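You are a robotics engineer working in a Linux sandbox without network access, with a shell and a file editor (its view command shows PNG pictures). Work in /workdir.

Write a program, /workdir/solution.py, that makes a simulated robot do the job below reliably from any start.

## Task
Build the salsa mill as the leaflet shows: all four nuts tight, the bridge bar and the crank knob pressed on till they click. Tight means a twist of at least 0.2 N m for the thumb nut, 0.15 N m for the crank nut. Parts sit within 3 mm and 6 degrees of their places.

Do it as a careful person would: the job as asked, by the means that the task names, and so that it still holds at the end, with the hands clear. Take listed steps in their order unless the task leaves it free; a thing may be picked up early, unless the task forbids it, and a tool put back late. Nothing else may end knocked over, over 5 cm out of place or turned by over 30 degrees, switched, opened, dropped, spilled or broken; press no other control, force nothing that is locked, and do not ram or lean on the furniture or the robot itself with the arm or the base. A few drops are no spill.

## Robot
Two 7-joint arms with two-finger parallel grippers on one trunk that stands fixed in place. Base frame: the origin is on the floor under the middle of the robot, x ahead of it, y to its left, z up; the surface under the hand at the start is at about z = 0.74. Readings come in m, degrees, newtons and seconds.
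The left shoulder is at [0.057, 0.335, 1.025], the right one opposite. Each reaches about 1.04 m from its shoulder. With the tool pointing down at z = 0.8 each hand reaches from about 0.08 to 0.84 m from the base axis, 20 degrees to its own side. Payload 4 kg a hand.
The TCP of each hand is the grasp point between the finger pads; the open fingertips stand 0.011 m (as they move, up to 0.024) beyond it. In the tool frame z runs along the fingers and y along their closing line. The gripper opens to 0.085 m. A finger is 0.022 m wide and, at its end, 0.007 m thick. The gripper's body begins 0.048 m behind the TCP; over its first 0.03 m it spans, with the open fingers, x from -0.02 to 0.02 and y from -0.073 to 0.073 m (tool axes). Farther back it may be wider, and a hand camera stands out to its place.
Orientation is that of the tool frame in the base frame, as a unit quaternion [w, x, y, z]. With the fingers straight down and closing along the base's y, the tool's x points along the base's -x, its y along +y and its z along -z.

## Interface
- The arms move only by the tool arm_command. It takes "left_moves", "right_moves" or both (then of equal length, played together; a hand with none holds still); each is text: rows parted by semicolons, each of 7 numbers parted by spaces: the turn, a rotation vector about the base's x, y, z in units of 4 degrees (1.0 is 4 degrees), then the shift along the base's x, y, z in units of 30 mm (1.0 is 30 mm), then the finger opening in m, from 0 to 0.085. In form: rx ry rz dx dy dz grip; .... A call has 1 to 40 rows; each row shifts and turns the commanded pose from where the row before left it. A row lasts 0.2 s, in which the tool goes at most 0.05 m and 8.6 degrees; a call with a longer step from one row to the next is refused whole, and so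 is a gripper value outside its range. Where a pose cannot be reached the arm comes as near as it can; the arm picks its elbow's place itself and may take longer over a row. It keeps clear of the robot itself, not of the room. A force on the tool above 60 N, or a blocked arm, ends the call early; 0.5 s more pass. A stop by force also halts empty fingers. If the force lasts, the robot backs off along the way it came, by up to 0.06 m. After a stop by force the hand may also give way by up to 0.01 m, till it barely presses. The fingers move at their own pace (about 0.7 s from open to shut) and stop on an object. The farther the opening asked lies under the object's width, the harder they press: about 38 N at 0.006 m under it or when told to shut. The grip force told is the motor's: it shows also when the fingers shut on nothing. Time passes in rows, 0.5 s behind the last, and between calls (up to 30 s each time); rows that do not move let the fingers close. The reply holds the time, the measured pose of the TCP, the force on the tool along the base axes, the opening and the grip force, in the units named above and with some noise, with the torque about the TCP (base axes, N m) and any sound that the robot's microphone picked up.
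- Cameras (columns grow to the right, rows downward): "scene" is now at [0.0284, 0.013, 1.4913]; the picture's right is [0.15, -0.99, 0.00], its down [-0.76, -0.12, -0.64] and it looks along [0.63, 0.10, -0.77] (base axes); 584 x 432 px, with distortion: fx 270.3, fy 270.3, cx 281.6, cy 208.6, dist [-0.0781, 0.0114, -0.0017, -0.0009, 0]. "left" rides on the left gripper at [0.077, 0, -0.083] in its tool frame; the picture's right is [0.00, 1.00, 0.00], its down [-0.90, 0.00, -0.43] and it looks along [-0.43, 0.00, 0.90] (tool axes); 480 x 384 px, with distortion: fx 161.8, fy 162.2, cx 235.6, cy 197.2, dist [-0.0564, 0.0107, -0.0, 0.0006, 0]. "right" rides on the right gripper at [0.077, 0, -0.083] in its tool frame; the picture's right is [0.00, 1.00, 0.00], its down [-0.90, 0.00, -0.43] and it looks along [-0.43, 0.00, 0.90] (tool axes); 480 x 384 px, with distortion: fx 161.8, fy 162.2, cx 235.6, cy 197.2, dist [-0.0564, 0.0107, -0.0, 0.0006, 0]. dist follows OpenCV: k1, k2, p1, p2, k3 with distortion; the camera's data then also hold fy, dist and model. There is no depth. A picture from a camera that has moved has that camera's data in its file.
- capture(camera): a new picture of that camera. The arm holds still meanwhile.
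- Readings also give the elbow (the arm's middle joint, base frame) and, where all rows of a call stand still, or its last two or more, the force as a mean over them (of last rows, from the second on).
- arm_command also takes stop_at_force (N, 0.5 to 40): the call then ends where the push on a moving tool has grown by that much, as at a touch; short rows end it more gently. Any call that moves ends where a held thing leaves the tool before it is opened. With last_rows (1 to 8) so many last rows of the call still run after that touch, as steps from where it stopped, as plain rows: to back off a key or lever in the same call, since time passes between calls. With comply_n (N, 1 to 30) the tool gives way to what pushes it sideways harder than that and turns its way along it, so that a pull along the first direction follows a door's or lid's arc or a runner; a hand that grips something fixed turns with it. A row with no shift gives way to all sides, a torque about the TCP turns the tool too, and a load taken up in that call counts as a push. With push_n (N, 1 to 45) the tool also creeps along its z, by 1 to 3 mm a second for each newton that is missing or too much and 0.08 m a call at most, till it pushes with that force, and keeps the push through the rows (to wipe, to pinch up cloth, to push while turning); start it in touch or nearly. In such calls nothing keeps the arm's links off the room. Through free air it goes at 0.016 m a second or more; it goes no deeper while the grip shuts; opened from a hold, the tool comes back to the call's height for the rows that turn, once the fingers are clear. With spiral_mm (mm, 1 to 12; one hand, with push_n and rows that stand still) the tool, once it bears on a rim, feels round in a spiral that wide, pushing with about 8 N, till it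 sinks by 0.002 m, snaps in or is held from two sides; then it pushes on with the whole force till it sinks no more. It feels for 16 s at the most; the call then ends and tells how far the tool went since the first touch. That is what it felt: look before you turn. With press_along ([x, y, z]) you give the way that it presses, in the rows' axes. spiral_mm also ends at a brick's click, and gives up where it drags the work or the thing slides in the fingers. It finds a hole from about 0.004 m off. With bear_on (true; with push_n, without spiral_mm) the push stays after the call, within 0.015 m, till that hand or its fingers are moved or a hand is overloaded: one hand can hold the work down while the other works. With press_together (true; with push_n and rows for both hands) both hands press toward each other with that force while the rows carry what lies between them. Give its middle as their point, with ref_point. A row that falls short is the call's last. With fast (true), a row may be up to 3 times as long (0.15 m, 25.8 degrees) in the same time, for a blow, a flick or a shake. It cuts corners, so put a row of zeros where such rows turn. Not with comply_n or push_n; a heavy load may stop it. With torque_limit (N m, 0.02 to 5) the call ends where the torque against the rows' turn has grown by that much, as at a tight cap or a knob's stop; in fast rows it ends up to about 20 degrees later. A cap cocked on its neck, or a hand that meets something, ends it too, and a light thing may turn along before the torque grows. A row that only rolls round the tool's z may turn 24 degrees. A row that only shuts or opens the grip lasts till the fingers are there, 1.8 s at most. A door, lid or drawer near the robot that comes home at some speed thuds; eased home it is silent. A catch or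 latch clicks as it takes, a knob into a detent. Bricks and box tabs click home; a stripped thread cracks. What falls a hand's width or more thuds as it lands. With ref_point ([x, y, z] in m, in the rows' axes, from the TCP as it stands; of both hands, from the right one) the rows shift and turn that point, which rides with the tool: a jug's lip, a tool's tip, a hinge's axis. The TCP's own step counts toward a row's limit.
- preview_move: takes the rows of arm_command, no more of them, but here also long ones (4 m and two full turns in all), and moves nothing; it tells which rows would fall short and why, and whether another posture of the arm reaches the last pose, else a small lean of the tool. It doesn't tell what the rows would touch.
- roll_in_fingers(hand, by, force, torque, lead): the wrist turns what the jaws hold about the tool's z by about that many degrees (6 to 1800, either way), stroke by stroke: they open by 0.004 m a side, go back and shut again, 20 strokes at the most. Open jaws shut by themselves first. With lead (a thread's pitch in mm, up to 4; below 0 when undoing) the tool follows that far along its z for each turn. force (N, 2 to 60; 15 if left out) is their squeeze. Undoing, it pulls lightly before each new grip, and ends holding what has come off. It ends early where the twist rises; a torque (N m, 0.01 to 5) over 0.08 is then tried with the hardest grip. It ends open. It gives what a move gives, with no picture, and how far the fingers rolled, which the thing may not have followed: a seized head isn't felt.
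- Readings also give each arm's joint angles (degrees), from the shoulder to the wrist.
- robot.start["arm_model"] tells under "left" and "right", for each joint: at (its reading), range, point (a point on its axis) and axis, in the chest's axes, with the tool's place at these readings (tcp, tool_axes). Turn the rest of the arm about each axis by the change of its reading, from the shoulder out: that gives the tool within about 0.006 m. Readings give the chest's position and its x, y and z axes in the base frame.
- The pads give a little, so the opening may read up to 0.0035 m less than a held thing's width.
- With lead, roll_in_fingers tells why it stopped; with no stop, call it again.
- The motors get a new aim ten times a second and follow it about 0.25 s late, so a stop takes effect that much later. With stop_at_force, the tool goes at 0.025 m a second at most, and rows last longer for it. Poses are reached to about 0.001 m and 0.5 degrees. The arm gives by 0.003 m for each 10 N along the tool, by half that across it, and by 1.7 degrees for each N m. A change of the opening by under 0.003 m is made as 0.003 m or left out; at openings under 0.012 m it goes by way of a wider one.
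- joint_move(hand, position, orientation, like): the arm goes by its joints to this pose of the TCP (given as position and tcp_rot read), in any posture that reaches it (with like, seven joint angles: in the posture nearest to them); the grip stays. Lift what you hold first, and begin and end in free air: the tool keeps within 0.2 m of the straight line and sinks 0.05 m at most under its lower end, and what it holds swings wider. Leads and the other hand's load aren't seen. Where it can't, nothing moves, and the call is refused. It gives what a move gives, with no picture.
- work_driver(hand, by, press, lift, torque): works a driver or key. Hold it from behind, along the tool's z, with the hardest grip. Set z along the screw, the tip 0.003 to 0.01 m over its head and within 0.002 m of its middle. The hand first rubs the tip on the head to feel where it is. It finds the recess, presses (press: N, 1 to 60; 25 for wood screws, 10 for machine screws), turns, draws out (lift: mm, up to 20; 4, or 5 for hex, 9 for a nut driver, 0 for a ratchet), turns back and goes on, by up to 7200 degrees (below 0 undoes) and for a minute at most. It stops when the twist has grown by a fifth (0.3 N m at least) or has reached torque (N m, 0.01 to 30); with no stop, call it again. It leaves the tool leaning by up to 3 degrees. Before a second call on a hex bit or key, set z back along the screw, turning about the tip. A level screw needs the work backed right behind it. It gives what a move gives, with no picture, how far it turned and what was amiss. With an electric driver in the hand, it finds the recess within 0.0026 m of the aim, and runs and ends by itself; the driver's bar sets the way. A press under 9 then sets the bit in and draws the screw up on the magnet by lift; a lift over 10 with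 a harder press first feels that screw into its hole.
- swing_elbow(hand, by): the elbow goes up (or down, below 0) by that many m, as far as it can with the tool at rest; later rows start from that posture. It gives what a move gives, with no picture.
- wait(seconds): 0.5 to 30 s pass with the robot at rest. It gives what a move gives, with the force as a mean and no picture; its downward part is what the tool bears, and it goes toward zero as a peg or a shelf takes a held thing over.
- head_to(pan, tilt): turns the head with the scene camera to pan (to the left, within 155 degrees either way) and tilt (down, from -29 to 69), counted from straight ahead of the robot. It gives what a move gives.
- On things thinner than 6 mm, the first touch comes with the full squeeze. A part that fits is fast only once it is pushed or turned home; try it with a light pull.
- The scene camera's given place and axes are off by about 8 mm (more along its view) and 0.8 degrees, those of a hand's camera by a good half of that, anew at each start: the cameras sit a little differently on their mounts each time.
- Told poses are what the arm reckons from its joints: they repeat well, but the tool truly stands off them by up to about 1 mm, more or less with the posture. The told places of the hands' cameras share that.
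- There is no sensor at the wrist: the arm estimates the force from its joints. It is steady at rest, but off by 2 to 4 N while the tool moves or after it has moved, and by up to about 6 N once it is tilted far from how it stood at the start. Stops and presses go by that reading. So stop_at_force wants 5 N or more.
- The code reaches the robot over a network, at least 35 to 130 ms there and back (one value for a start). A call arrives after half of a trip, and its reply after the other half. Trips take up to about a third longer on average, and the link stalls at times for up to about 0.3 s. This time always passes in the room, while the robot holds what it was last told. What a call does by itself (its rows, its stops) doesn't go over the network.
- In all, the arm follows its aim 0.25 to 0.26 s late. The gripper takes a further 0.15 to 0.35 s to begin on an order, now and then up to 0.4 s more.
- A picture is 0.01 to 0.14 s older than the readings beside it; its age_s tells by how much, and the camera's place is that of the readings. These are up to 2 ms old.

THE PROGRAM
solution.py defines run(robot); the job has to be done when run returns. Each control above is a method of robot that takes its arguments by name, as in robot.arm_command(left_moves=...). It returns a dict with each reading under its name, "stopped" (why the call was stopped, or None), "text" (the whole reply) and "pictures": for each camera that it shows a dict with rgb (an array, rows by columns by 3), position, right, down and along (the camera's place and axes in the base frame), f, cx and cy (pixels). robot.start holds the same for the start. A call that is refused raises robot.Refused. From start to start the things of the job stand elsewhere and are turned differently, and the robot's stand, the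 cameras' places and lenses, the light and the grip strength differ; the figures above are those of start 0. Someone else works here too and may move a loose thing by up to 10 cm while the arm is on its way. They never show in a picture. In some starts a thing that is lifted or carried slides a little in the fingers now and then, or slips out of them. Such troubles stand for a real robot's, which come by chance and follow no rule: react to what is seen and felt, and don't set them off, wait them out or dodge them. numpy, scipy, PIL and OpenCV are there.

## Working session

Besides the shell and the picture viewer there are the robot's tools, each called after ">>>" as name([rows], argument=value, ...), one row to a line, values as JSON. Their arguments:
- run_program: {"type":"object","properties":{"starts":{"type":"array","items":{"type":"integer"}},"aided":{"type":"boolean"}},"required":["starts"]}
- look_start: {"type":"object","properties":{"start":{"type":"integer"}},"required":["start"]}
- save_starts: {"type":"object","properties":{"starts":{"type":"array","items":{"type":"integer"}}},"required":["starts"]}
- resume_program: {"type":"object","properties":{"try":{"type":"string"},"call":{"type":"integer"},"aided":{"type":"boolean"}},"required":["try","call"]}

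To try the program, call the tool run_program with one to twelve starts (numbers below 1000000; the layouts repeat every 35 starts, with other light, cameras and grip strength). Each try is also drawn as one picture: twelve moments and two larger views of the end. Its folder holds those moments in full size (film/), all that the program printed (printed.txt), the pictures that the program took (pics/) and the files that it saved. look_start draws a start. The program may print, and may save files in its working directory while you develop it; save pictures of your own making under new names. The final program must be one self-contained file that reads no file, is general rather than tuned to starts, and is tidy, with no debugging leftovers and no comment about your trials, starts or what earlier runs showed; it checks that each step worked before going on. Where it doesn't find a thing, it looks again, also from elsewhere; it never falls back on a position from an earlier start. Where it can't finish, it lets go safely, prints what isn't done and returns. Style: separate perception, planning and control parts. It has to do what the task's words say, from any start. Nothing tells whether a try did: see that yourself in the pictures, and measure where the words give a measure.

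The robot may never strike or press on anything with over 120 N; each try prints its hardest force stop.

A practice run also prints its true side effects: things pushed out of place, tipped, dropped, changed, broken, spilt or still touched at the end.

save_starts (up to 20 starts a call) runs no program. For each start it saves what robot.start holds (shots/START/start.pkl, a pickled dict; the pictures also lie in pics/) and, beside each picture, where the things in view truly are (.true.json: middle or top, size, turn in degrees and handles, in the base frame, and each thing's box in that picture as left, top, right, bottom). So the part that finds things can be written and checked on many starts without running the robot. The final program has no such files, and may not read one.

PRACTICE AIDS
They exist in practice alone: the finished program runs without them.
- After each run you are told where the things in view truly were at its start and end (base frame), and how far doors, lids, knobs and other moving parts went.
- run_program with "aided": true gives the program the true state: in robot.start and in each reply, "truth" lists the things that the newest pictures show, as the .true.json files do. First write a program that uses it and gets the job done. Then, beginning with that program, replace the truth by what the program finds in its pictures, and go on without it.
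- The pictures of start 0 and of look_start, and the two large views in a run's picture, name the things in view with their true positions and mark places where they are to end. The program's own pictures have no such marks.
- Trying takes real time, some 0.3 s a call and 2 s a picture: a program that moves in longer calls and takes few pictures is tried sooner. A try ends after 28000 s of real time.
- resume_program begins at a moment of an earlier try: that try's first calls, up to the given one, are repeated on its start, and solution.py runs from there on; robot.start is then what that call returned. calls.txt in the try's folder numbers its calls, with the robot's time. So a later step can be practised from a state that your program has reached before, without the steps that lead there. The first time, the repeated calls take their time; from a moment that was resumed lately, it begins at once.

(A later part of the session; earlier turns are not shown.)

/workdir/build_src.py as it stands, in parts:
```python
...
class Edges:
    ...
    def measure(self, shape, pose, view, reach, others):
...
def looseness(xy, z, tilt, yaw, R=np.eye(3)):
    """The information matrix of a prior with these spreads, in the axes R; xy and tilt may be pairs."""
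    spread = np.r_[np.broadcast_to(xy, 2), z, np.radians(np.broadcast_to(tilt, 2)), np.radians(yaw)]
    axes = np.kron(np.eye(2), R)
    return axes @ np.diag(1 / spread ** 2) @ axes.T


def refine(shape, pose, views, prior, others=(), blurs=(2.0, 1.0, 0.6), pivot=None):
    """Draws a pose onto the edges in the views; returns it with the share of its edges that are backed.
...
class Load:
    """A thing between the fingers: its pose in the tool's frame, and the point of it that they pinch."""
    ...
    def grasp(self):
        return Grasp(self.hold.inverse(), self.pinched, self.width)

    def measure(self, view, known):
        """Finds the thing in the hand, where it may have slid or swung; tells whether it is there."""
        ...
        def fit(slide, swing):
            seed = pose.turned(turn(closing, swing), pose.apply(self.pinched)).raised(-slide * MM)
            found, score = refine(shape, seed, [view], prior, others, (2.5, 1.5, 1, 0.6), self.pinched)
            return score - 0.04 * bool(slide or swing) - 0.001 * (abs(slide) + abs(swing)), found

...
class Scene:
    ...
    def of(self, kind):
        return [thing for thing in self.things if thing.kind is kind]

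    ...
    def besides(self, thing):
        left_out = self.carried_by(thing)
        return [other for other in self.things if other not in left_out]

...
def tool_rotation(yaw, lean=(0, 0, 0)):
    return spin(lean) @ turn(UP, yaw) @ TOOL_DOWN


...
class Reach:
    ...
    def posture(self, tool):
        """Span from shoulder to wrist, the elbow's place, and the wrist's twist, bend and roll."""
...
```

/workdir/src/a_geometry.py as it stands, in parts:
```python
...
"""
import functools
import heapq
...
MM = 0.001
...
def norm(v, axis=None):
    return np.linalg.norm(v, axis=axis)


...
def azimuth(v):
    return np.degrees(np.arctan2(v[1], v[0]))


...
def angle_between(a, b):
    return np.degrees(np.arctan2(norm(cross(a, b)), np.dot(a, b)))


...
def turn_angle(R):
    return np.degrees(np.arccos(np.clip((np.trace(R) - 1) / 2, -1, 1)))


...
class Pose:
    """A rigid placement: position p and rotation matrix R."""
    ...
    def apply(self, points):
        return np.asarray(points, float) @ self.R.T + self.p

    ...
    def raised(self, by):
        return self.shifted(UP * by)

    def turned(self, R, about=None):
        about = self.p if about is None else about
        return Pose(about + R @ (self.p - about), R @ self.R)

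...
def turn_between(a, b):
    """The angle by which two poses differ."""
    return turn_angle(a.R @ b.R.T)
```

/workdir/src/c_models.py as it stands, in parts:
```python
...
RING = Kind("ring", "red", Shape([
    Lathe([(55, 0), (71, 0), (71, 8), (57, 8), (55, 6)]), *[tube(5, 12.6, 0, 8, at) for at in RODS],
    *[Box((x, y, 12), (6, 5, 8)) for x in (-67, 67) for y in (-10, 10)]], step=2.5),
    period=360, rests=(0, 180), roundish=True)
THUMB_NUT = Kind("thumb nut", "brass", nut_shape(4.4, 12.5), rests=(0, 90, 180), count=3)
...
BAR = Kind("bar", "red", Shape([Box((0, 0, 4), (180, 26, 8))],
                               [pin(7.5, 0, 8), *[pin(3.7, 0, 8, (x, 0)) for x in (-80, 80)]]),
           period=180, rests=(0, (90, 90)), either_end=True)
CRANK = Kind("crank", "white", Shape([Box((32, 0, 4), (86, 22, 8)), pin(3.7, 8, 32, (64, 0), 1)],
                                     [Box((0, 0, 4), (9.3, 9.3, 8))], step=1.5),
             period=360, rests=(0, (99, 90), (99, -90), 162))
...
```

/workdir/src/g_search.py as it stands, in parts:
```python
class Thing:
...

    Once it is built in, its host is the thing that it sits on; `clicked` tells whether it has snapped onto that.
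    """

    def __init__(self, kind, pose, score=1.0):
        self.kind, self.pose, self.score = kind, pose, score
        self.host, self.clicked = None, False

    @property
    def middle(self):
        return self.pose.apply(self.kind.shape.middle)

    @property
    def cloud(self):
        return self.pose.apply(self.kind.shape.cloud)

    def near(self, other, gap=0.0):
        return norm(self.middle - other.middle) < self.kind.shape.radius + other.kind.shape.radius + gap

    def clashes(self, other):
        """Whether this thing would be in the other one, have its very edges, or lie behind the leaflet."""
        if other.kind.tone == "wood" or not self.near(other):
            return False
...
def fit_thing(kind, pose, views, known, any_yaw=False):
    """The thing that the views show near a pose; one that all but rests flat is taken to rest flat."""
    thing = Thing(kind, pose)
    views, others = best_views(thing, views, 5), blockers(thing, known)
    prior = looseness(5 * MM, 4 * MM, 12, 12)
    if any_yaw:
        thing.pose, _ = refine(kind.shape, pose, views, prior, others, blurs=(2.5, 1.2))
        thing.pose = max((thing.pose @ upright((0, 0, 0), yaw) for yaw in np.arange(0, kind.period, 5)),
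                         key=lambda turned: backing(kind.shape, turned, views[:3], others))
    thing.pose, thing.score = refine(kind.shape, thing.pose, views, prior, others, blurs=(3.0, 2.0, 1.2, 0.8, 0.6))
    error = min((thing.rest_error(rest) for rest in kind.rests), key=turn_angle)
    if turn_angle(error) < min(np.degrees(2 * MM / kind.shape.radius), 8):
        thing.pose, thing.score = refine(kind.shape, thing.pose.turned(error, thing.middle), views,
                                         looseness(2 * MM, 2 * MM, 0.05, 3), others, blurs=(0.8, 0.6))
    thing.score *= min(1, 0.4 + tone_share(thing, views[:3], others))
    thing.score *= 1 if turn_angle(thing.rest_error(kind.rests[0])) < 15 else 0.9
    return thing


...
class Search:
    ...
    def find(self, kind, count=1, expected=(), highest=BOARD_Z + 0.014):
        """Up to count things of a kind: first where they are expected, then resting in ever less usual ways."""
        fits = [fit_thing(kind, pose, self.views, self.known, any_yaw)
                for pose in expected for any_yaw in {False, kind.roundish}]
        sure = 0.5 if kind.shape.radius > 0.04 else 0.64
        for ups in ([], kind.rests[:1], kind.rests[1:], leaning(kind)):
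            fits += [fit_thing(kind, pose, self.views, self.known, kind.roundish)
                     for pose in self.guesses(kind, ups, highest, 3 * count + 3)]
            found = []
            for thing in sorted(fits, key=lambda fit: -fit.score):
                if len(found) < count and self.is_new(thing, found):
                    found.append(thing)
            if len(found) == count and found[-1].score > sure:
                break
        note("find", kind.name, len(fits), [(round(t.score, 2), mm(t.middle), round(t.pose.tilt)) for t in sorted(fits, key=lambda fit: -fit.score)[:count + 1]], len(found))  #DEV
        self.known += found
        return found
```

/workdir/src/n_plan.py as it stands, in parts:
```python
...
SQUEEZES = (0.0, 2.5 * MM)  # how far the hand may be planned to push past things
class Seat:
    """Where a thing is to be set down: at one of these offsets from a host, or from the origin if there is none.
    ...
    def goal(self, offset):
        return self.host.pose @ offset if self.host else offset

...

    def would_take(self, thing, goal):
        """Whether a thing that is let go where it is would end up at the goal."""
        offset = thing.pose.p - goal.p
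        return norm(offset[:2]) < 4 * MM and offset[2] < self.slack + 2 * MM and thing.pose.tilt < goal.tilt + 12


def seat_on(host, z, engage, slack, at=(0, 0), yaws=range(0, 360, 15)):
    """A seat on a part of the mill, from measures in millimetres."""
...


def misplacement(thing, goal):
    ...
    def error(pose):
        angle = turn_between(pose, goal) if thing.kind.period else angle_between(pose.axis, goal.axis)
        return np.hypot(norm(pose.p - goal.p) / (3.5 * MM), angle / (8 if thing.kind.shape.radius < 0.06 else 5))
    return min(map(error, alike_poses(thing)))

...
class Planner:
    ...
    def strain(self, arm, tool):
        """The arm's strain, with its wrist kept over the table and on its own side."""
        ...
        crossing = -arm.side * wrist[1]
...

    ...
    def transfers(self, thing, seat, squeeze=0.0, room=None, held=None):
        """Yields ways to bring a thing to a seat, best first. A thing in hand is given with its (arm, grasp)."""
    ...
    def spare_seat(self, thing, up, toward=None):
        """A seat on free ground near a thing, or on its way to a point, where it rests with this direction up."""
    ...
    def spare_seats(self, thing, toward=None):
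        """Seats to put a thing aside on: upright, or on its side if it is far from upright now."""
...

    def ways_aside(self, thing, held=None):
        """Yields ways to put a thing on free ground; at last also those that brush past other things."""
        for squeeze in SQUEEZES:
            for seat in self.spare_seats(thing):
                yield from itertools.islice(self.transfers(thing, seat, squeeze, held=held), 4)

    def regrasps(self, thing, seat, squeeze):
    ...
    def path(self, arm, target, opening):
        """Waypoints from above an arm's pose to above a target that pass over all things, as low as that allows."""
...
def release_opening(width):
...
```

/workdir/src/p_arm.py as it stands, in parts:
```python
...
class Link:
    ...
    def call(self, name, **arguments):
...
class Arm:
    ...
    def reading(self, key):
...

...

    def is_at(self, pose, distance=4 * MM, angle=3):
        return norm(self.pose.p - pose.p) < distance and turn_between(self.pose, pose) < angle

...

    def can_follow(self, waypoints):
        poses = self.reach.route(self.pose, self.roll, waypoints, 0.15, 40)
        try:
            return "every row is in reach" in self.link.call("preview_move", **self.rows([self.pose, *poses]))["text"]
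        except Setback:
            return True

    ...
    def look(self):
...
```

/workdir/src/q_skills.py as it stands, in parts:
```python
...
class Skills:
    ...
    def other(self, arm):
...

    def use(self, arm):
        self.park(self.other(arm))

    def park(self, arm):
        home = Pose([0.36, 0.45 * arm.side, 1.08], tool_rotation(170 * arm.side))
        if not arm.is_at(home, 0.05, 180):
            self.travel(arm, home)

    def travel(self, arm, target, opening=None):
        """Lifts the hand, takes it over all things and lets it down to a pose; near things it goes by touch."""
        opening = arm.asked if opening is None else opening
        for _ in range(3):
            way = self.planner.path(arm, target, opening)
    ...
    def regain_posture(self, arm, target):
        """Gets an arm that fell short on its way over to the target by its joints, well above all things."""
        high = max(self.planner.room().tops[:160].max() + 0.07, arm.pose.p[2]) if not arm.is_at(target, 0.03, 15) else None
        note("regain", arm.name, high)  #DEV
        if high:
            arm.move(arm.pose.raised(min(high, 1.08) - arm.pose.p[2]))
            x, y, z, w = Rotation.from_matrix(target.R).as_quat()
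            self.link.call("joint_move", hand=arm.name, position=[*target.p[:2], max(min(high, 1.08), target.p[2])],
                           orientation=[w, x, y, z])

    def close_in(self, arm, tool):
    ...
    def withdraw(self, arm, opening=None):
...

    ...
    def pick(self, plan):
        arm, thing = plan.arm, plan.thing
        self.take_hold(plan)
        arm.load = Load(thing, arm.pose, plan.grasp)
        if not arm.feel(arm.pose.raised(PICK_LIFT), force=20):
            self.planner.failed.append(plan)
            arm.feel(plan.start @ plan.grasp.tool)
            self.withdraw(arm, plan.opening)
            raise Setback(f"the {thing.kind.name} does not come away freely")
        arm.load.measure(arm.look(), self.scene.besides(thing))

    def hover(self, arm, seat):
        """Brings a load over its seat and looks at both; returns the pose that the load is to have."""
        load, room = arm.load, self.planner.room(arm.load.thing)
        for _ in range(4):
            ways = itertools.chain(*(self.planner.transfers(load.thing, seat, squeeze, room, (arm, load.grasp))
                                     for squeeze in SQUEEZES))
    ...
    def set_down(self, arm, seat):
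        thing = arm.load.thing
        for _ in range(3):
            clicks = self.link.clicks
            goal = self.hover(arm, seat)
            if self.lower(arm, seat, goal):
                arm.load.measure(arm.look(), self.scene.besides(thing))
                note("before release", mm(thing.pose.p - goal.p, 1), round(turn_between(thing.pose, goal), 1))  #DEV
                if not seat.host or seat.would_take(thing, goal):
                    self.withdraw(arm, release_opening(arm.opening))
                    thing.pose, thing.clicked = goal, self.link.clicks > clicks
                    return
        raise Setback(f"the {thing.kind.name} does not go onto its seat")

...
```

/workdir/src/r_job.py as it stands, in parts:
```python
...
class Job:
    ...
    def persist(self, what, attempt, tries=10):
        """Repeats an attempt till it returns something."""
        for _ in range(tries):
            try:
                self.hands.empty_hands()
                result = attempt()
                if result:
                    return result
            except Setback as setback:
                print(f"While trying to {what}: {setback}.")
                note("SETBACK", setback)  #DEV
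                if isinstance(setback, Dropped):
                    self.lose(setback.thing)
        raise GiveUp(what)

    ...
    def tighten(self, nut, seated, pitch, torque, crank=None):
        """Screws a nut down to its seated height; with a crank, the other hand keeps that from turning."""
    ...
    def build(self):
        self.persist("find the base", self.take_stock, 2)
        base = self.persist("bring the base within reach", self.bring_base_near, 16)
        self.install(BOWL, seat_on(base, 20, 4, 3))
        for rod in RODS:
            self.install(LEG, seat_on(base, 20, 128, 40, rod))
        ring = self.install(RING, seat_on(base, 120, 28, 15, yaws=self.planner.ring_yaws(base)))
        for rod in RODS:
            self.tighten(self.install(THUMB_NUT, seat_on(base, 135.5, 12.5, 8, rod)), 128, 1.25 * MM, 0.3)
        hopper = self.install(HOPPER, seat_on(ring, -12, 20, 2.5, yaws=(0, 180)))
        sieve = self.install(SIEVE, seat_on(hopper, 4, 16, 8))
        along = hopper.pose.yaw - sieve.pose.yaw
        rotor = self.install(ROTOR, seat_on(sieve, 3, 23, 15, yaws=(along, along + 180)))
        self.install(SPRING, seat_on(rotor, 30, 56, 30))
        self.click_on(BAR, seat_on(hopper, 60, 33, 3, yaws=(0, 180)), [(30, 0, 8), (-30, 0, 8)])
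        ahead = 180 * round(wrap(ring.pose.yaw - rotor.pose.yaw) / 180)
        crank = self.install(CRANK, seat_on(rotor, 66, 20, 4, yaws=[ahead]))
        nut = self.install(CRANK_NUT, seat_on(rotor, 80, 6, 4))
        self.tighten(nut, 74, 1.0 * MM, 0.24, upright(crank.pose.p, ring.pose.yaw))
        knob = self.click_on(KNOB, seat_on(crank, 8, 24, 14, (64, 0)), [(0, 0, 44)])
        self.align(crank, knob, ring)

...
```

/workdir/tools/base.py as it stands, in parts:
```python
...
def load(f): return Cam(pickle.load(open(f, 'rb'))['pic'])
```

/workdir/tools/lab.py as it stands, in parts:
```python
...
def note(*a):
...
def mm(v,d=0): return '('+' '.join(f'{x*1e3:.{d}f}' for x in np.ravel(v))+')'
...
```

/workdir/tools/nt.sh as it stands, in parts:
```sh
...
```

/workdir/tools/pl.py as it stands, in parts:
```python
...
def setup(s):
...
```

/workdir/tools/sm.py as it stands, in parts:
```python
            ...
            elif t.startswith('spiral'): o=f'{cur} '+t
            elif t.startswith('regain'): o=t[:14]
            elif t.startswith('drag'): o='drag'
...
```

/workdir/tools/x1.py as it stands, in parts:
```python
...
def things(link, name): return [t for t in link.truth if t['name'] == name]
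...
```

```bash
cd /workdir && cat > tools/ed.py <<'E'
def sub(path, old, new, count=1):
    p='/workdir/src/'+path if '/' not in path else path
    s=open(p).read()
    assert s.count(old)>=1, (path, old[:70])
    assert count!=1 or s.count(old)==1, ('many', path, old[:70])
    open(p,'w').write(s.replace(old,new))
E
python3 - <<'E'
import sys; sys.path.insert(0,'tools')
from ed import sub
sub('r_job.py','seat_on(rotor, 80, 6, 4)','seat_on(rotor, 82, 5, 3.5)')
sub('r_job.py','self.tighten(nut, 74,','self.tighten(nut, 76,')
sub('r_job.py','''                print(f"While trying to {what}: {setback}.")
''','''                if str(setback) != getattr(self, "said", None):  #DEV
                    self.said = str(setback)  #DEV
                    print(f"{what}: {setback}.")  #DEV
''')
sub('n_plan.py','''        return np.hypot(norm(pose.p - goal.p) / (3.5 * MM), angle / (8 if thing.kind.shape.radius < 0.06 else 5))
''','''        offset = (pose.p - goal.p) / MM
        return max(norm(offset[:2]) / 3.5, abs(offset[2]) / 4.5, angle / (10 if thing.kind.shape.radius < 0.06 else 5))
''')
sub('n_plan.py','''
    def would_take(self, thing, goal):
        """Whether a thing that is let go where it is would end up at the goal."""
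        offset = thing.pose.p - goal.p
        return norm(offset[:2]) < 4 * MM and offset[2] < self.slack + 2 * MM and thing.pose.tilt < goal.tilt + 12
''','')
sub('q_skills.py','''                arm.load.measure(arm.look(), self.scene.besides(thing))
                note("before release", mm(thing.pose.p - goal.p, 1), round(turn_between(thing.pose, goal), 1))  #DEV
                if not seat.host or seat.would_take(thing, goal):
                    self.withdraw(arm, release_opening(arm.opening))
                    thing.pose, thing.clicked = goal, self.link.clicks > clicks
                    return
''','''                self.withdraw(arm, release_opening(arm.opening))
                thing.pose, thing.clicked = goal, self.link.clicks > clicks
                return
''')
sub('c_models.py','period=360, rests=(0, 180), roundish=True)','period=360, roundish=True)')
sub('g_search.py','''    if turn_angle(error) < min(np.degrees(2 * MM / kind.shape.radius), 8):
        thing.pose, thing.score = refine(kind.shape, thing.pose.turned(error, thing.middle), views,
                                         looseness(2 * MM, 2 * MM, 0.05, 3), others, blurs=(0.8, 0.6))
''','''    flat = thing.pose.turned(error, thing.middle)
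    if norm(flat.apply(kind.shape.cloud) - thing.cloud, axis=1).max() < 2.5 * MM:
        thing.pose, thing.score = refine(kind.shape, flat, views, looseness(2 * MM, 2 * MM, 0.05, 3), others, (0.8, 0.6))
''')
sub('g_search.py','''        sure = 0.5 if kind.shape.radius > 0.04 else 0.64
''','''        sure = 0.5 if kind.shape.radius > 0.04 else 0.64

        def rank(fit):
            unmoved = any(norm(fit.pose.p - pose.p) < 6 * MM and angle_between(fit.pose.axis, pose.axis) < 12
                          for pose in expected)
            return -fit.score * (1.12 if unmoved else 1)

''')
sub('g_search.py','for thing in sorted(fits, key=lambda fit: -fit.score):','for thing in sorted(fits, key=rank):')
sub('n_plan.py','''    def ways_aside(self, thing, held=None):
        """Yields ways to put a thing on free ground; at last also those that brush past other things."""
        for squeeze in SQUEEZES:
            for seat in self.spare_seats(thing):
                yield from itertools.islice(self.transfers(thing, seat, squeeze, held=held), 4)
''','''    def ways_aside(self, thing):
        """Yields ways to put a thing on free ground; at last also those that brush past other things."""
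        for squeeze in SQUEEZES:
            for seat in self.spare_seats(thing):
                yield from itertools.islice(self.transfers(thing, seat, squeeze), 4)

    def seat_for_load(self, arm):
        """A seat on free ground for what an arm holds; a little above the ground if the fingers reach below it."""
        thing = arm.load.thing
        grounds = [*self.spare_seats(thing), self.spare_seat(thing, thing.pose.R[2])]
        seats = [Seat(None, [offset.raised(gap * MM) for offset in ground.offsets])
                 for gap, ground in itertools.product((0, 4, 8, 16), grounds)]
        return next((seat for seat in seats if any(self.transfers(thing, seat, held=(arm, arm.load.grasp)))), seats[-1])
''')
sub('q_skills.py','''                thing = arm.load.thing
                plan = next(self.planner.ways_aside(thing, (arm, arm.load.grasp)), None)
                self.set_down(arm, plan.seat if plan else self.planner.spare_seat(thing, thing.pose.R[2]))
''','''                self.set_down(arm, self.planner.seat_for_load(arm))
''')
sub('q_skills.py','''    def use(self, arm):
        self.park(self.other(arm))

    def park(self, arm):
        home = Pose([0.36, 0.45 * arm.side, 1.08], tool_rotation(170 * arm.side))
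        if not arm.is_at(home, 0.05, 180):
            self.travel(arm, home)
''','''    def use(self, arm):
        self.park(self.other(arm))
        if arm.is_wound_up and not arm.load:
            self.park(arm)

    def park(self, arm):
        home = Pose([0.45, 0.56 * arm.side, 1.05], tool_rotation(180 * arm.side))
        if not arm.is_at(home, 0.05, 180):
            self.travel(arm, home)
        if arm.is_wound_up:
            arm.unwind(home)
''')
sub('q_skills.py','''            x, y, z, w = Rotation.from_matrix(target.R).as_quat()
            self.link.call("joint_move", hand=arm.name, position=[*target.p[:2], max(min(high, 1.08), target.p[2])],
                           orientation=[w, x, y, z])
''','''            arm.unwind(target.raised(max(min(high, 1.08) - target.p[2], 0)))
''')
sub('p_arm.py','''    def is_at(self,''','''    @property
    def is_wound_up(self):
        """Whether the shoulder's joints have wandered so far that the first one may soon meet its end."""
        _, forward, twist = self.reading("joint angles")[:3]
        return forward < 0 or abs(twist) > 75

    def is_at(self,''')
sub('p_arm.py','''    def can_follow(self''','''    def unwind(self, tool):
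        """Goes by the joints to a pose in free air, into the posture with the elbow up; stays if there is no way."""
        x, y, z, w = Rotation.from_matrix(tool.R).as_quat()
        inward = -self.side * azimuth(tool.p - self.reach.shoulder)
        like = [inward, 25, 0, 80, 0, 75, self.reach.posture(tool)[4] * self.reach.roll_sense]
        with contextlib.suppress(Setback):
            self.link.call("joint_move", hand=self.name, position=tool.p.tolist(), orientation=[w, x, y, z], like=like)
        note("unwind", self.name, self.reading("joint angles"))  #DEV

    def can_follow(self''')
sub('a_geometry.py','import functools','import contextlib\nimport functools')
sub('/workdir/tools/sm.py',"elif t.startswith('regain'): o=t[:14]","elif t.startswith(('regain','unwind')): o=t[:14]")
E
tools/mk.sh dev; OMP_NUM_THREADS=1 python3 - <<'E'
import sys; sys.path.insert(0,'/workdir/tools')
from pl import *
S,arms,P=setup(4)
for a in arms:
    home=Pose([0.45, 0.56 * a.side, 1.05], tool_rotation(180 * a.side)); print(a.reach.posture(home), a.reach.roll_sense, a.reach.posture(a.pose)[4], a.roll, P.strain(a,home))
a=arms[1]
for k in (CRANK,BAR,RING):
    t=S.of(k)[0]; pl=next(P.transfers(t,seat_on(S.base,180,20,4)))
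    class L: pass
    a=pl.arm; a.load=Load(t,pl.start@pl.grasp.tool,pl.grasp); t0=time.time(); s=P.seat_for_load(a); print(k.name,mm(s.offsets[0].p),time.time()-t0); a.load=None
E
```

```text
built
(np.float64(0.563424452851562), array([0.1824, 0.4064, 1.4199]), np.float64(2.4457264007665155e-15), np.float64(78.9164305569647), np.float64(29.851504227607496)) 1.0 171.4267052978938 141.4 0.0
(np.float64(0.5616406182525281), array([ 0.1827, -0.4063,  1.4207]), np.float64(0.0), np.float64(78.77796745437952), np.float64(-29.896148610446502)) -1.0 -161.68312381223117 -141.0 0.0
crank (340 -387 744) 0.40309858322143555
bar (817 317 756) 0.20818281173706055
ring (853 337 756) 0.20261454582214355
```

>>> run_program(starts=[2,4,8,10,12,13,14,15,16,17], aided=true)

```text
start 2: the program ran to its end; ended at 2157 s after 768 calls; force stops 0; side effects: none; picture: runs/018_start2/film.png
truly, at the start (base frame, m): mill base middle [0.442, 0.092, 0.814], turned 84.0 degrees; catch bowl middle [0.399, 0.36, 0.781], turned -91.0 degrees; mill leg middle [0.685, 0.277, 0.802], turned -98.0 degrees; mill leg middle [0.626, 0.285, 0.802], turned -98.0 degrees; mill leg middle [0.566, 0.293, 0.802], turned -98.0 degrees; carrier ring middle [0.641, 0.46, 0.772], turned -98.0 degrees; hopper middle [0.647, -0.035, 0.785], turned 96.0 degrees; sieve disc middle [0.46, -0.374, 0.763], turned 93.0 degrees; paddle rotor middle [0.542, -0.255, 0.795], turned -176.0 degrees; coil spring middle [0.734, -0.315, 0.751], turned -171.0 degrees; crank arm middle [0.385, -0.301, 0.78], turned -91.0 degrees; thumb nut middle [0.358, 0.523, 0.748], turned 93.0 degrees; thumb nut middle [0.546, 0.593, 0.748], turned 131.0 degrees; thumb nut middle [0.505, 0.444, 0.76],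 turned 129.0 degrees; bridge bar middle [0.389, -0.147, 0.768], turned -91.0 degrees; crank nut middle [0.495, -0.1, 0.76], turned 122.0 degrees
truly, at the end (base frame, m): mill base middle [0.442, 0.091, 0.814], turned 84.0 degrees; catch bowl middle [0.442, 0.092, 0.789], turned -127.0 degrees; mill leg middle [0.474, 0.019, 0.81], turned -126.0 degrees; mill leg middle [0.363, 0.1, 0.81], turned -141.0 degrees; carrier ring middle [0.431, 0.092, 0.868], turned 84.0 degrees; hopper middle [0.442, 0.089, 0.885], turned 83.0 degrees; sieve disc middle [0.441, 0.088, 0.865], turned 178.0 degrees; paddle rotor middle [0.441, 0.089, 0.898], turned -103.0 degrees; coil spring middle [0.441, 0.089, 0.896], turned -134.0 degrees; crank arm middle [0.445, 0.121, 0.936], turned 82.0 degrees; thumb nut middle [0.475, 0.018, 0.876], turned 14.0 degrees; thumb nut middle [0.489, 0.156, 0.876], turned 57.0 degrees; thumb nut middle [0.363, 0.1, 0.876], turned 52.0 degrees; bridge bar middle [0.442, 0.089, 0.912], turned -97.0 degrees; crank nut middle [0.441, 0.089, 0.939], turned 94.0 degrees; crank knob middle [0.449, 0.153, 0.952], turned -88.0 degrees
The salsa mill is built.

start 4: the program ran to its end; ended at 2163 s after 776 calls; force stops 0; side effects: none; picture: runs/018_start4/film.png
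truly, at the start (base frame, m): mill base middle [0.525, 0.135, 0.814], turned -90.0 degrees; catch bowl middle [0.38, 0.414, 0.781], turned -121.0 degrees; mill leg middle [0.652, 0.299, 0.802], turned -110.0 degrees; mill leg middle [0.596, 0.319, 0.802], turned -110.0 degrees; mill leg middle [0.539, 0.339, 0.802], turned -110.0 degrees; carrier ring middle [0.646, 0.487, 0.772], turned -110.0 degrees; hopper middle [0.567, -0.116, 0.789], turned -91.0 degrees; sieve disc middle [0.424, -0.065, 0.765], turned -91.0 degrees; paddle rotor middle [0.509, -0.38, 0.751], turned 38.0 degrees; coil spring middle [0.41, -0.265, 0.763], turned -167.0 degrees; crank arm middle [0.327, -0.256, 0.78], turned -91.0 degrees; thumb nut middle [0.566, 0.387, 0.76], turned -19.0 degrees; thumb nut middle [0.646, 0.355, 0.76], turned -148.0 degrees; thumb nut middle [0.47, 0.489, 0.76], turned 27.0 degrees; bridge bar middle [0.33, -0.102, 0.768], turned -91.0 degrees; crank nut middle [0.372, -0.217, 0.76], turned -13.0 degrees
truly, at the end (base frame, m): mill base middle [0.517, 0.115, 0.814], turned -93.0 degrees; catch bowl middle [0.518, 0.115, 0.789], turned -167.0 degrees; mill leg middle [0.473, 0.049, 0.81], turned -153.0 degrees; mill leg middle [0.481, 0.187, 0.81], turned -138.0 degrees; carrier ring middle [0.53, 0.115, 0.868], turned -93.0 degrees; hopper middle [0.519, 0.115, 0.885], turned -93.0 degrees; sieve disc middle [0.518, 0.116, 0.865], turned -65.0 degrees; paddle rotor middle [0.519, 0.115, 0.898], turned 77.0 degrees; coil spring middle [0.52, 0.116, 0.896], turned -115.0 degrees; crank arm middle [0.518, 0.082, 0.936], turned -95.0 degrees; thumb nut middle [0.481, 0.186, 0.876], turned -89.0 degrees; thumb nut middle [0.474, 0.048, 0.876], turned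 124.0 degrees; thumb nut middle [0.597, 0.111, 0.876], turned -32.0 degrees; bridge bar middle [0.519, 0.115, 0.912], turned -93.0 degrees; crank nut middle [0.52, 0.113, 0.939], turned -116.0 degrees; crank knob middle [0.515, 0.049, 0.951], turned -146.0 degrees
The salsa mill is built.

start 8: the program ran to its end; ended at 2254 s after 823 calls; force stops 0; side effects: none; picture: runs/018_start8/film.png
truly, at the start (base frame, m): mill base middle [0.535, 0.144, 0.814], turned -83.0 degrees; catch bowl middle [0.455, 0.368, 0.781], turned -95.0 degrees; mill leg middle [0.662, 0.345, 0.802], turned -94.0 degrees; mill leg middle [0.602, 0.35, 0.802], turned -94.0 degrees; mill leg middle [0.542, 0.355, 0.802], turned -94.0 degrees; carrier ring middle [0.607, 0.525, 0.772], turned -94.0 degrees; hopper middle [0.637, -0.09, 0.789], turned -90.0 degrees; sieve disc middle [0.493, -0.042, 0.765], turned -90.0 degrees; paddle rotor middle [0.65, -0.329, 0.783], turned 14.0 degrees; coil spring middle [0.363, -0.024, 0.751], turned 8.0 degrees; crank arm middle [0.4, -0.234, 0.78], turned -90.0 degrees; thumb nut middle [0.428, 0.498, 0.76], turned -4.0 degrees; thumb nut middle [0.374, 0.563, 0.76], turned -94.0 degrees; thumb nut middle [0.698, 0.401, 0.76], turned 63.0 degrees; bridge bar middle [0.4, -0.08, 0.768], turned -90.0 degrees; crank nut middle [0.416, -0.324, 0.748], turned 130.0 degrees
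truly, at the end (base frame, m): mill base middle [0.494, 0.142, 0.814], turned -76.0 degrees; catch bowl middle [0.494, 0.143, 0.789], turned -125.0 degrees; mill leg middle [0.471, 0.066, 0.81], turned -136.0 degrees; mill leg middle [0.437, 0.199, 0.81], turned -121.0 degrees; carrier ring middle [0.505, 0.146, 0.868], turned -76.0 degrees; hopper middle [0.495, 0.145, 0.885], turned -76.0 degrees; sieve disc middle [0.494, 0.146, 0.865], turned -69.0 degrees; paddle rotor middle [0.495, 0.145, 0.898], turned 93.0 degrees; crank arm middle [0.502, 0.113, 0.936], turned -80.0 degrees; thumb nut middle [0.438, 0.2, 0.876], turned -93.0 degrees; thumb nut middle [0.571, 0.162, 0.876], turned -164.0 degrees; thumb nut middle [0.472, 0.065, 0.876], turned 0.0 degrees; bridge bar middle [0.495, 0.145, 0.912], turned -76.0 degrees; crank nut middle [0.497, 0.144, 0.939], turned 150.0 degrees; crank knob middle [0.508, 0.081, 0.951], turned -153.0 degrees; carrier board middle [0.537, 0.48, 0.758], turned -94.0 degrees
The salsa mill is built.

start 10: the program ran to its end; ended at 2146 s after 748 calls; force stops 0; side effects: none; picture: runs/018_start10/film.png
truly, at the start (base frame, m): mill base middle [0.526, 0.04, 0.814], turned -93.0 degrees; catch bowl middle [0.492, 0.271, 0.781], turned -100.0 degrees; mill leg middle [0.718, 0.198, 0.802], turned -100.0 degrees; mill leg middle [0.658, 0.208, 0.802], turned -100.0 degrees; mill leg middle [0.599, 0.217, 0.802], turned -100.0 degrees; carrier ring middle [0.679, 0.382, 0.772], turned -100.0 degrees; hopper middle [0.667, -0.208, 0.789], turned -90.0 degrees; sieve disc middle [0.523, -0.16, 0.765], turned -90.0 degrees; paddle rotor middle [0.542, -0.401, 0.795], turned -41.0 degrees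; coil spring middle [0.353, -0.293, 0.751], turned -99.0 degrees; crank arm middle [0.431, -0.353, 0.78], turned -90.0 degrees; thumb nut middle [0.353, 0.195, 0.748], turned 48.0 degrees; thumb nut middle [0.546, 0.357, 0.76], turned 44.0 degrees; thumb nut middle [0.442, 0.488, 0.748], turned -125.0 degrees; bridge bar middle [0.43, -0.199, 0.768], turned -90.0 degrees; crank nut middle [0.727, -0.431, 0.748], turned -130.0 degrees
truly, at the end (base frame, m): mill base middle [0.526, 0.04, 0.814], turned -93.0 degrees; catch bowl middle [0.526, 0.041, 0.789], turned -131.0 degrees; mill leg middle [0.482, -0.027, 0.81], turned -123.0 degrees; mill leg middle [0.49, 0.111, 0.81], turned -115.0 degrees; carrier ring middle [0.538, 0.04, 0.868], turned -93.0 degrees; hopper middle [0.527, 0.038, 0.885], turned -94.0 degrees; sieve disc middle [0.527, 0.04, 0.865], turned -69.0 degrees; paddle rotor middle [0.527, 0.04, 0.898], turned 83.0 degrees; coil spring middle [0.527, 0.039, 0.896], turned -101.0 degrees; crank arm middle [0.527, 0.007, 0.936], turned -90.0 degrees; thumb nut middle [0.49, 0.112, 0.876], turned 32.0 degrees; thumb nut middle [0.482, -0.026, 0.876], turned -27.0 degrees; thumb nut middle [0.606, 0.036, 0.876], turned 117.0 degrees; bridge bar middle [0.527, 0.038, 0.912], turned -94.0 degrees; crank nut middle [0.528, 0.039, 0.939], turned -90.0 degrees; crank knob middle [0.528, -0.026, 0.952], turned 116.0 degrees
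The salsa mill is built.

start 12: the program ran to its end; ended at 3186 s after 1372 calls; force stops 0; side effects: none; picture: runs/018_start12/film.png
truly, at the start (base frame, m): mill base middle [0.728, 0.103, 0.814], turned -90.0 degrees; catch bowl middle [0.512, 0.164, 0.769], turned -122.0 degrees; mill leg middle [0.78, 0.265, 0.802], turned -90.0 degrees; mill leg middle [0.72, 0.265, 0.802], turned -90.0 degrees; mill leg middle [0.66, 0.265, 0.802], turned -90.0 degrees; carrier ring middle [0.712, 0.44, 0.772], turned -90.0 degrees; hopper middle [0.763, -0.153, 0.789], turned -98.0 degrees; sieve disc middle [0.626, -0.086, 0.765], turned -98.0 degrees; paddle rotor middle [0.63, -0.408, 0.783], turned 161.0 degrees; coil spring middle [0.681, -0.328, 0.763], turned 114.0 degrees; crank arm middle [0.509, -0.264, 0.78], turned -98.0 degrees; thumb nut middle [0.482, 0.571, 0.748], turned 78.0 degrees; thumb nut middle [0.559, 0.401, 0.76], turned -37.0 degrees; thumb nut middle [0.721, 0.326, 0.76], turned 167.0 degrees; bridge bar middle [0.529, -0.112, 0.768], turned -98.0 degrees; crank nut middle [0.796, -0.363, 0.76], turned 106.0 degrees
truly, at the end (base frame, m): mill base middle [0.571, 0.045, 0.814], turned -122.0 degrees; catch bowl middle [0.572, 0.044, 0.789], turned -127.0 degrees; mill leg middle [0.499, 0.007, 0.81], turned -122.0 degrees; mill leg middle [0.574, 0.124, 0.81], turned -106.0 degrees; carrier ring middle [0.581, 0.039, 0.868], turned -123.0 degrees; hopper middle [0.571, 0.046, 0.885], turned -123.0 degrees; sieve disc middle [0.57, 0.047, 0.865], turned -77.0 degrees; paddle rotor middle [0.569, 0.047, 0.898], turned -114.0 degrees; coil spring middle [0.568, 0.048, 0.896], turned 153.0 degrees;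 crank arm middle [0.504, -0.294, 0.78], turned -93.0 degrees; thumb nut middle [0.5, 0.008, 0.876], turned -124.0 degrees; thumb nut middle [0.574, 0.125, 0.876], turned 138.0 degrees; bridge bar middle [0.512, -0.141, 0.768], turned -93.0 degrees; crank nut middle [0.797, -0.372, 0.76], turned 112.0 degrees; crank knob middle [0.601, -0.259, 0.765], turned -31.0 degrees; carrier board middle [0.645, 0.39, 0.758], turned -90.0 degrees
put the bar in its place: no bar is to be seen.
Not done: could not put the bar in its place; the leaflet's later steps are left undone.

start 13: the program ran to its end; ended at 2495 s after 919 calls; force stops 0; side effects: none; picture: runs/018_start13/film.png
truly, at the start (base frame, m): mill base middle [0.701, 0.04, 0.814], turned -91.0 degrees; catch bowl middle [0.543, 0.29, 0.781], turned -106.0 degrees; mill leg middle [0.811, 0.213, 0.802], turned -98.0 degrees; mill leg middle [0.751, 0.222, 0.802], turned -98.0 degrees; mill leg middle [0.692, 0.23, 0.802], turned -98.0 degrees; carrier ring middle [0.768, 0.396, 0.772], turned -98.0 degrees; hopper middle [0.737, -0.19, 0.789], turned -90.0 degrees; sieve disc middle [0.489, 0.079, 0.753], turned 149.0 degrees; paddle rotor middle [0.763, -0.339, 0.795], turned -155.0 degrees; coil spring middle [0.449, -0.259, 0.751], turned 74.0 degrees; crank arm middle [0.5, -0.334, 0.78], turned -90.0 degrees; thumb nut middle [0.651, 0.394, 0.76], turned 0.0 degrees; thumb nut middle [0.642, 0.536, 0.753], turned 11.0 degrees; thumb nut middle [0.593, 0.37, 0.76], turned 175.0 degrees; bridge bar middle [0.5, -0.18, 0.768], turned -90.0 degrees; crank knob middle [0.781, -0.422, 0.753], turned -18.0 degrees
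truly, at the end (base frame, m): mill base middle [0.571, 0.069, 0.814], turned -46.0 degrees; catch bowl middle [0.57, 0.068, 0.789], turned -123.0 degrees; mill leg middle [0.59, -0.009, 0.81], turned -134.0 degrees; mill leg middle [0.493, 0.091, 0.81], turned -99.0 degrees; carrier ring middle [0.559, 0.071, 0.868], turned 74.0 degrees; hopper middle [0.57, 0.071, 0.885], turned -106.0 degrees; sieve disc middle [0.57, 0.069, 0.865], turned 150.0 degrees; paddle rotor middle [0.57, 0.071, 0.898], turned -115.0 degrees; coil spring middle [0.571, 0.071, 0.896], turned 96.0 degrees; crank arm middle [0.579, 0.103, 0.936], turned 72.0 degrees; thumb nut middle [0.494, 0.091, 0.876], turned -73.0 degrees; thumb nut middle [0.59, -0.008, 0.876], turned 90.0 degrees; thumb nut middle [0.628, 0.125, 0.876], turned 101.0 degrees; bridge bar middle [0.57, 0.071, 0.912], turned -106.0 degrees; crank nut middle [0.569, 0.072, 0.939], turned 12.0 degrees; crank knob middle [0.589, 0.134, 0.951], turned -30.0 degrees
put the thumb nut in its place: the thumb nut slipped out of the fingers.
The salsa mill is built.

start 14: the program ran to its end; ended at 2662 s after 968 calls; force stops 0; side effects: none; picture: runs/018_start14/film.png
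truly, at the start (base frame, m): mill base middle [0.644, -0.003, 0.814], turned -89.0 degrees; catch bowl middle [0.543, 0.274, 0.781], turned -105.0 degrees; mill leg middle [0.761, 0.178, 0.802], turned -105.0 degrees; mill leg middle [0.703, 0.194, 0.802], turned -105.0 degrees; mill leg middle [0.645, 0.21, 0.802], turned -105.0 degrees; carrier ring middle [0.741, 0.365, 0.772], turned -105.0 degrees; hopper middle [0.705, -0.196, 0.789], turned -177.0 degrees; sieve disc middle [0.543, -0.192, 0.765], turned -90.0 degrees; paddle rotor middle [0.532, -0.439, 0.795], turned -25.0 degrees; coil spring middle [0.43, -0.095, 0.751], turned 59.0 degrees; crank arm middle [0.45, -0.384, 0.78], turned -90.0 degrees; thumb nut middle [0.568, 0.45, 0.76], turned -70.0 degrees; thumb nut middle [0.617, 0.354, 0.76], turned 59.0 degrees; thumb nut middle [0.478, 0.103, 0.748], turned -44.0 degrees; bridge bar middle [0.45, -0.23, 0.768], turned -90.0 degrees; crank nut middle [0.631, -0.493, 0.748], turned 92.0 degrees
truly, at the end (base frame, m): mill base middle [0.573, 0.021, 0.814], turned -61.0 degrees; catch bowl middle [0.573, 0.021, 0.789], turned -136.0 degrees; mill leg middle [0.571, -0.06, 0.81], turned -137.0 degrees; mill leg middle [0.503, 0.062, 0.81], turned -121.0 degrees; carrier ring middle [0.583, 0.027, 0.868], turned -61.0 degrees; hopper middle [0.572, 0.024, 0.885], turned 118.0 degrees; sieve disc middle [0.571, 0.025, 0.865], turned -77.0 degrees; paddle rotor middle [0.572, 0.024, 0.898], turned -67.0 degrees; coil spring middle [0.571, 0.024, 0.896], turned 48.0 degrees; crank arm middle [0.587, -0.004, 0.936], turned -62.0 degrees; thumb nut middle [0.643, 0.059, 0.876], turned -152.0 degrees; thumb nut middle [0.57, -0.059, 0.876], turned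 21.0 degrees; thumb nut middle [0.504, 0.062, 0.876], turned -67.0 degrees; bridge bar middle [0.572, 0.024, 0.912], turned -61.0 degrees; crank nut middle [0.572, 0.024, 0.939], turned 72.0 degrees; crank knob middle [0.602, -0.033, 0.952], turned -92.0 degrees
put the spring in its place: the spring does not go onto its seat.
put the crank nut in its place: the crank nut slipped out of the fingers.
tighten the crank nut: something is in the right hand's way.
The salsa mill is built.

start 15: the program ran to its end; ended at 3248 s after 1324 calls; force stops 0; side effects: mill knob on the floor; picture: runs/018_start15/film.png
truly, at the start (base frame, m): mill base middle [0.592, -0.038, 0.814], turned -92.0 degrees; catch bowl middle [0.397, 0.0, 0.769], turned 79.0 degrees; mill leg middle [0.73, 0.131, 0.802], turned -102.0 degrees; mill leg middle [0.671, 0.143, 0.802], turned -102.0 degrees; mill leg middle [0.613, 0.155, 0.802], turned -102.0 degrees; carrier ring middle [0.698, 0.316, 0.772], turned -102.0 degrees; hopper middle [0.667, -0.284, 0.789], turned -92.0 degrees; sieve disc middle [0.525, -0.231, 0.765], turned -92.0 degrees; paddle rotor middle [0.515, -0.544, 0.783], turned 128.0 degrees; coil spring middle [0.398, -0.105, 0.751], turned 155.0 degrees; crank arm middle [0.424, -0.419, 0.78], turned -92.0 degrees; thumb nut middle [0.425, 0.218, 0.751], turned -120.0 degrees; thumb nut middle [0.602, 0.431, 0.76], turned 169.0 degrees; thumb nut middle [0.546, 0.346, 0.76], turned 156.0 degrees; bridge bar middle [0.43, -0.265, 0.768], turned -92.0 degrees; crank nut middle [0.606, -0.403, 0.76], turned 153.0 degrees
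truly, at the end (base frame, m): mill base middle [0.575, -0.053, 0.814], turned -100.0 degrees; catch bowl middle [0.576, -0.053, 0.789], turned 84.0 degrees; mill leg middle [0.523, -0.115, 0.81], turned -130.0 degrees; mill leg middle [0.548, 0.021, 0.81], turned -115.0 degrees; carrier ring middle [0.588, -0.055, 0.868], turned -100.0 degrees; hopper middle [0.576, -0.055, 0.885], turned -100.0 degrees; sieve disc middle [0.576, -0.055, 0.865], turned -73.0 degrees; paddle rotor middle [0.577, -0.055, 0.898], turned -110.0 degrees; coil spring middle [0.576, -0.055, 0.896], turned 148.0 degrees; crank arm middle [0.569, -0.086, 0.936], turned -104.0 degrees; thumb nut middle [0.547, 0.022, 0.876], turned -7.0 degrees; thumb nut middle [0.524, -0.115, 0.876], turned 77.0 degrees; bridge bar middle [0.576, -0.056, 0.912], turned -100.0 degrees; crank nut middle [0.577, -0.055, 0.939], turned 165.0 degrees; crank knob middle [-0.155, 0.275, 0.013], turned -35.0 degrees; hopper board middle [0.573, -0.331, 0.755], turned -92.0 degrees
put the thumb nut in its place: the left hand did not get to where it was sent.
put the knob in its place: the knob is not where it was.
put the knob in its place: no knob is to be seen.
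put the knob in its place: the knob is not where it was.
put the knob in its place: no knob is to be seen.
put the knob in its place: the knob is not where it was.
put the knob in its place: no knob is to be seen.
Not done: could not put the knob in its place; the leaflet's later steps are left undone.

start 16: the program ran to its end; ended at 2203 s after 804 calls; force stops 0; side effects: none; picture: runs/018_start16/film.png
truly, at the start (base frame, m): mill base middle [0.49, 0.06, 0.814], turned -3.0 degrees; catch bowl middle [0.496, 0.265, 0.781], turned 102.0 degrees; mill leg middle [0.785, 0.215, 0.802], turned -91.0 degrees; mill leg middle [0.725, 0.216, 0.802], turned -91.0 degrees; mill leg middle [0.665, 0.218, 0.802], turned -91.0 degrees; carrier ring middle [0.72, 0.391, 0.772], turned -91.0 degrees; hopper middle [0.704, -0.207, 0.789], turned 95.0 degrees; sieve disc middle [0.751, 0.046, 0.753], turned 32.0 degrees; paddle rotor middle [0.57, -0.433, 0.783], turned -89.0 degrees; coil spring middle [0.646, -0.449, 0.751], turned -110.0 degrees; crank arm middle [0.461, -0.326, 0.78], turned -89.0 degrees; thumb nut middle [0.746, 0.266, 0.76], turned 151.0 degrees; thumb nut middle [0.515, 0.551, 0.748], turned -23.0 degrees; thumb nut middle [0.603, 0.214, 0.76], turned -14.0 degrees; bridge bar middle [0.459, -0.172, 0.768], turned -89.0 degrees; crank nut middle [0.77, -0.395, 0.752], turned -151.0 degrees
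truly, at the end (base frame, m): mill base middle [0.49, 0.06, 0.814], turned -3.0 degrees; catch bowl middle [0.49, 0.06, 0.789], turned 83.0 degrees; mill leg middle [0.418, 0.024, 0.81], turned -123.0 degrees; mill leg middle [0.494, 0.14, 0.81], turned -108.0 degrees; carrier ring middle [0.479, 0.054, 0.868], turned 117.0 degrees; hopper middle [0.489, 0.059, 0.885], turned 116.0 degrees; sieve disc middle [0.49, 0.058, 0.865], turned 77.0 degrees; paddle rotor middle [0.489, 0.059, 0.898], turned -72.0 degrees; coil spring middle [0.49, 0.058, 0.896], turned -61.0 degrees; crank arm middle [0.474, 0.088, 0.936], turned 115.0 degrees; thumb nut middle [0.418, 0.024, 0.876], turned 84.0 degrees; thumb nut middle [0.557, 0.016, 0.876], turned -86.0 degrees; thumb nut middle [0.494, 0.14, 0.876], turned -56.0 degrees; bridge bar middle [0.489, 0.059, 0.912], turned 116.0 degrees; crank nut middle [0.487, 0.059, 0.939], turned -73.0 degrees; crank knob middle [0.46, 0.117, 0.951], turned -78.0 degrees
The salsa mill is built.

start 17: the program ran to its end; ended at 2370 s after 874 calls; force stops 0; side effects: none; picture: runs/018_start17/film.png
truly, at the start (base frame, m): mill base middle [0.638, 0.095, 0.814], turned -84.0 degrees; catch bowl middle [0.442, 0.257, 0.781], turned 101.0 degrees; mill leg middle [0.738, 0.253, 0.802], turned -95.0 degrees; mill leg middle [0.678, 0.259, 0.802], turned -95.0 degrees; mill leg middle [0.618, 0.265, 0.802], turned -95.0 degrees; carrier ring middle [0.686, 0.434, 0.772], turned -95.0 degrees; hopper middle [0.687, -0.14, 0.789], turned -90.0 degrees; sieve disc middle [0.543, -0.092, 0.765], turned -90.0 degrees; paddle rotor middle [0.632, -0.264, 0.795], turned -1.0 degrees; coil spring middle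 [0.399, -0.187, 0.751], turned 95.0 degrees; crank arm middle [0.45, -0.284, 0.78], turned -90.0 degrees; thumb nut middle [0.564, 0.444, 0.76], turned -120.0 degrees; thumb nut middle [0.482, 0.132, 0.748], turned -9.0 degrees; thumb nut middle [0.562, 0.529, 0.76], turned 142.0 degrees; bridge bar middle [0.45, -0.13, 0.768], turned -90.0 degrees; crank nut middle [0.536, -0.245, 0.76], turned -94.0 degrees
truly, at the end (base frame, m): mill base middle [0.562, 0.058, 0.814], turned -114.0 degrees; catch bowl middle [0.561, 0.059, 0.789], turned 77.0 degrees; mill leg middle [0.498, 0.011, 0.81], turned -129.0 degrees; mill leg middle [0.553, 0.139, 0.81], turned -114.0 degrees; carrier ring middle [0.573, 0.054, 0.868], turned -114.0 degrees; hopper middle [0.564, 0.06, 0.885], turned -114.0 degrees; sieve disc middle [0.564, 0.062, 0.865], turned -84.0 degrees; paddle rotor middle [0.564, 0.061, 0.898], turned 58.0 degrees; crank arm middle [0.551, 0.032, 0.936], turned -116.0 degrees; thumb nut middle [0.497, 0.011, 0.876], turned 153.0 degrees; thumb nut middle [0.553, 0.138, 0.876], turned -39.0 degrees; thumb nut middle [0.635, 0.026, 0.876], turned 68.0 degrees; bridge bar middle [0.564, 0.06, 0.912], turned -114.0 degrees; crank nut middle [0.564, 0.06, 0.939], turned 11.0 degrees; crank knob middle [0.536, 0.003, 0.952], turned -166.0 degrees; carrier board middle [0.615, 0.391, 0.758], turned -95.0 degrees
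The salsa mill is built.
```

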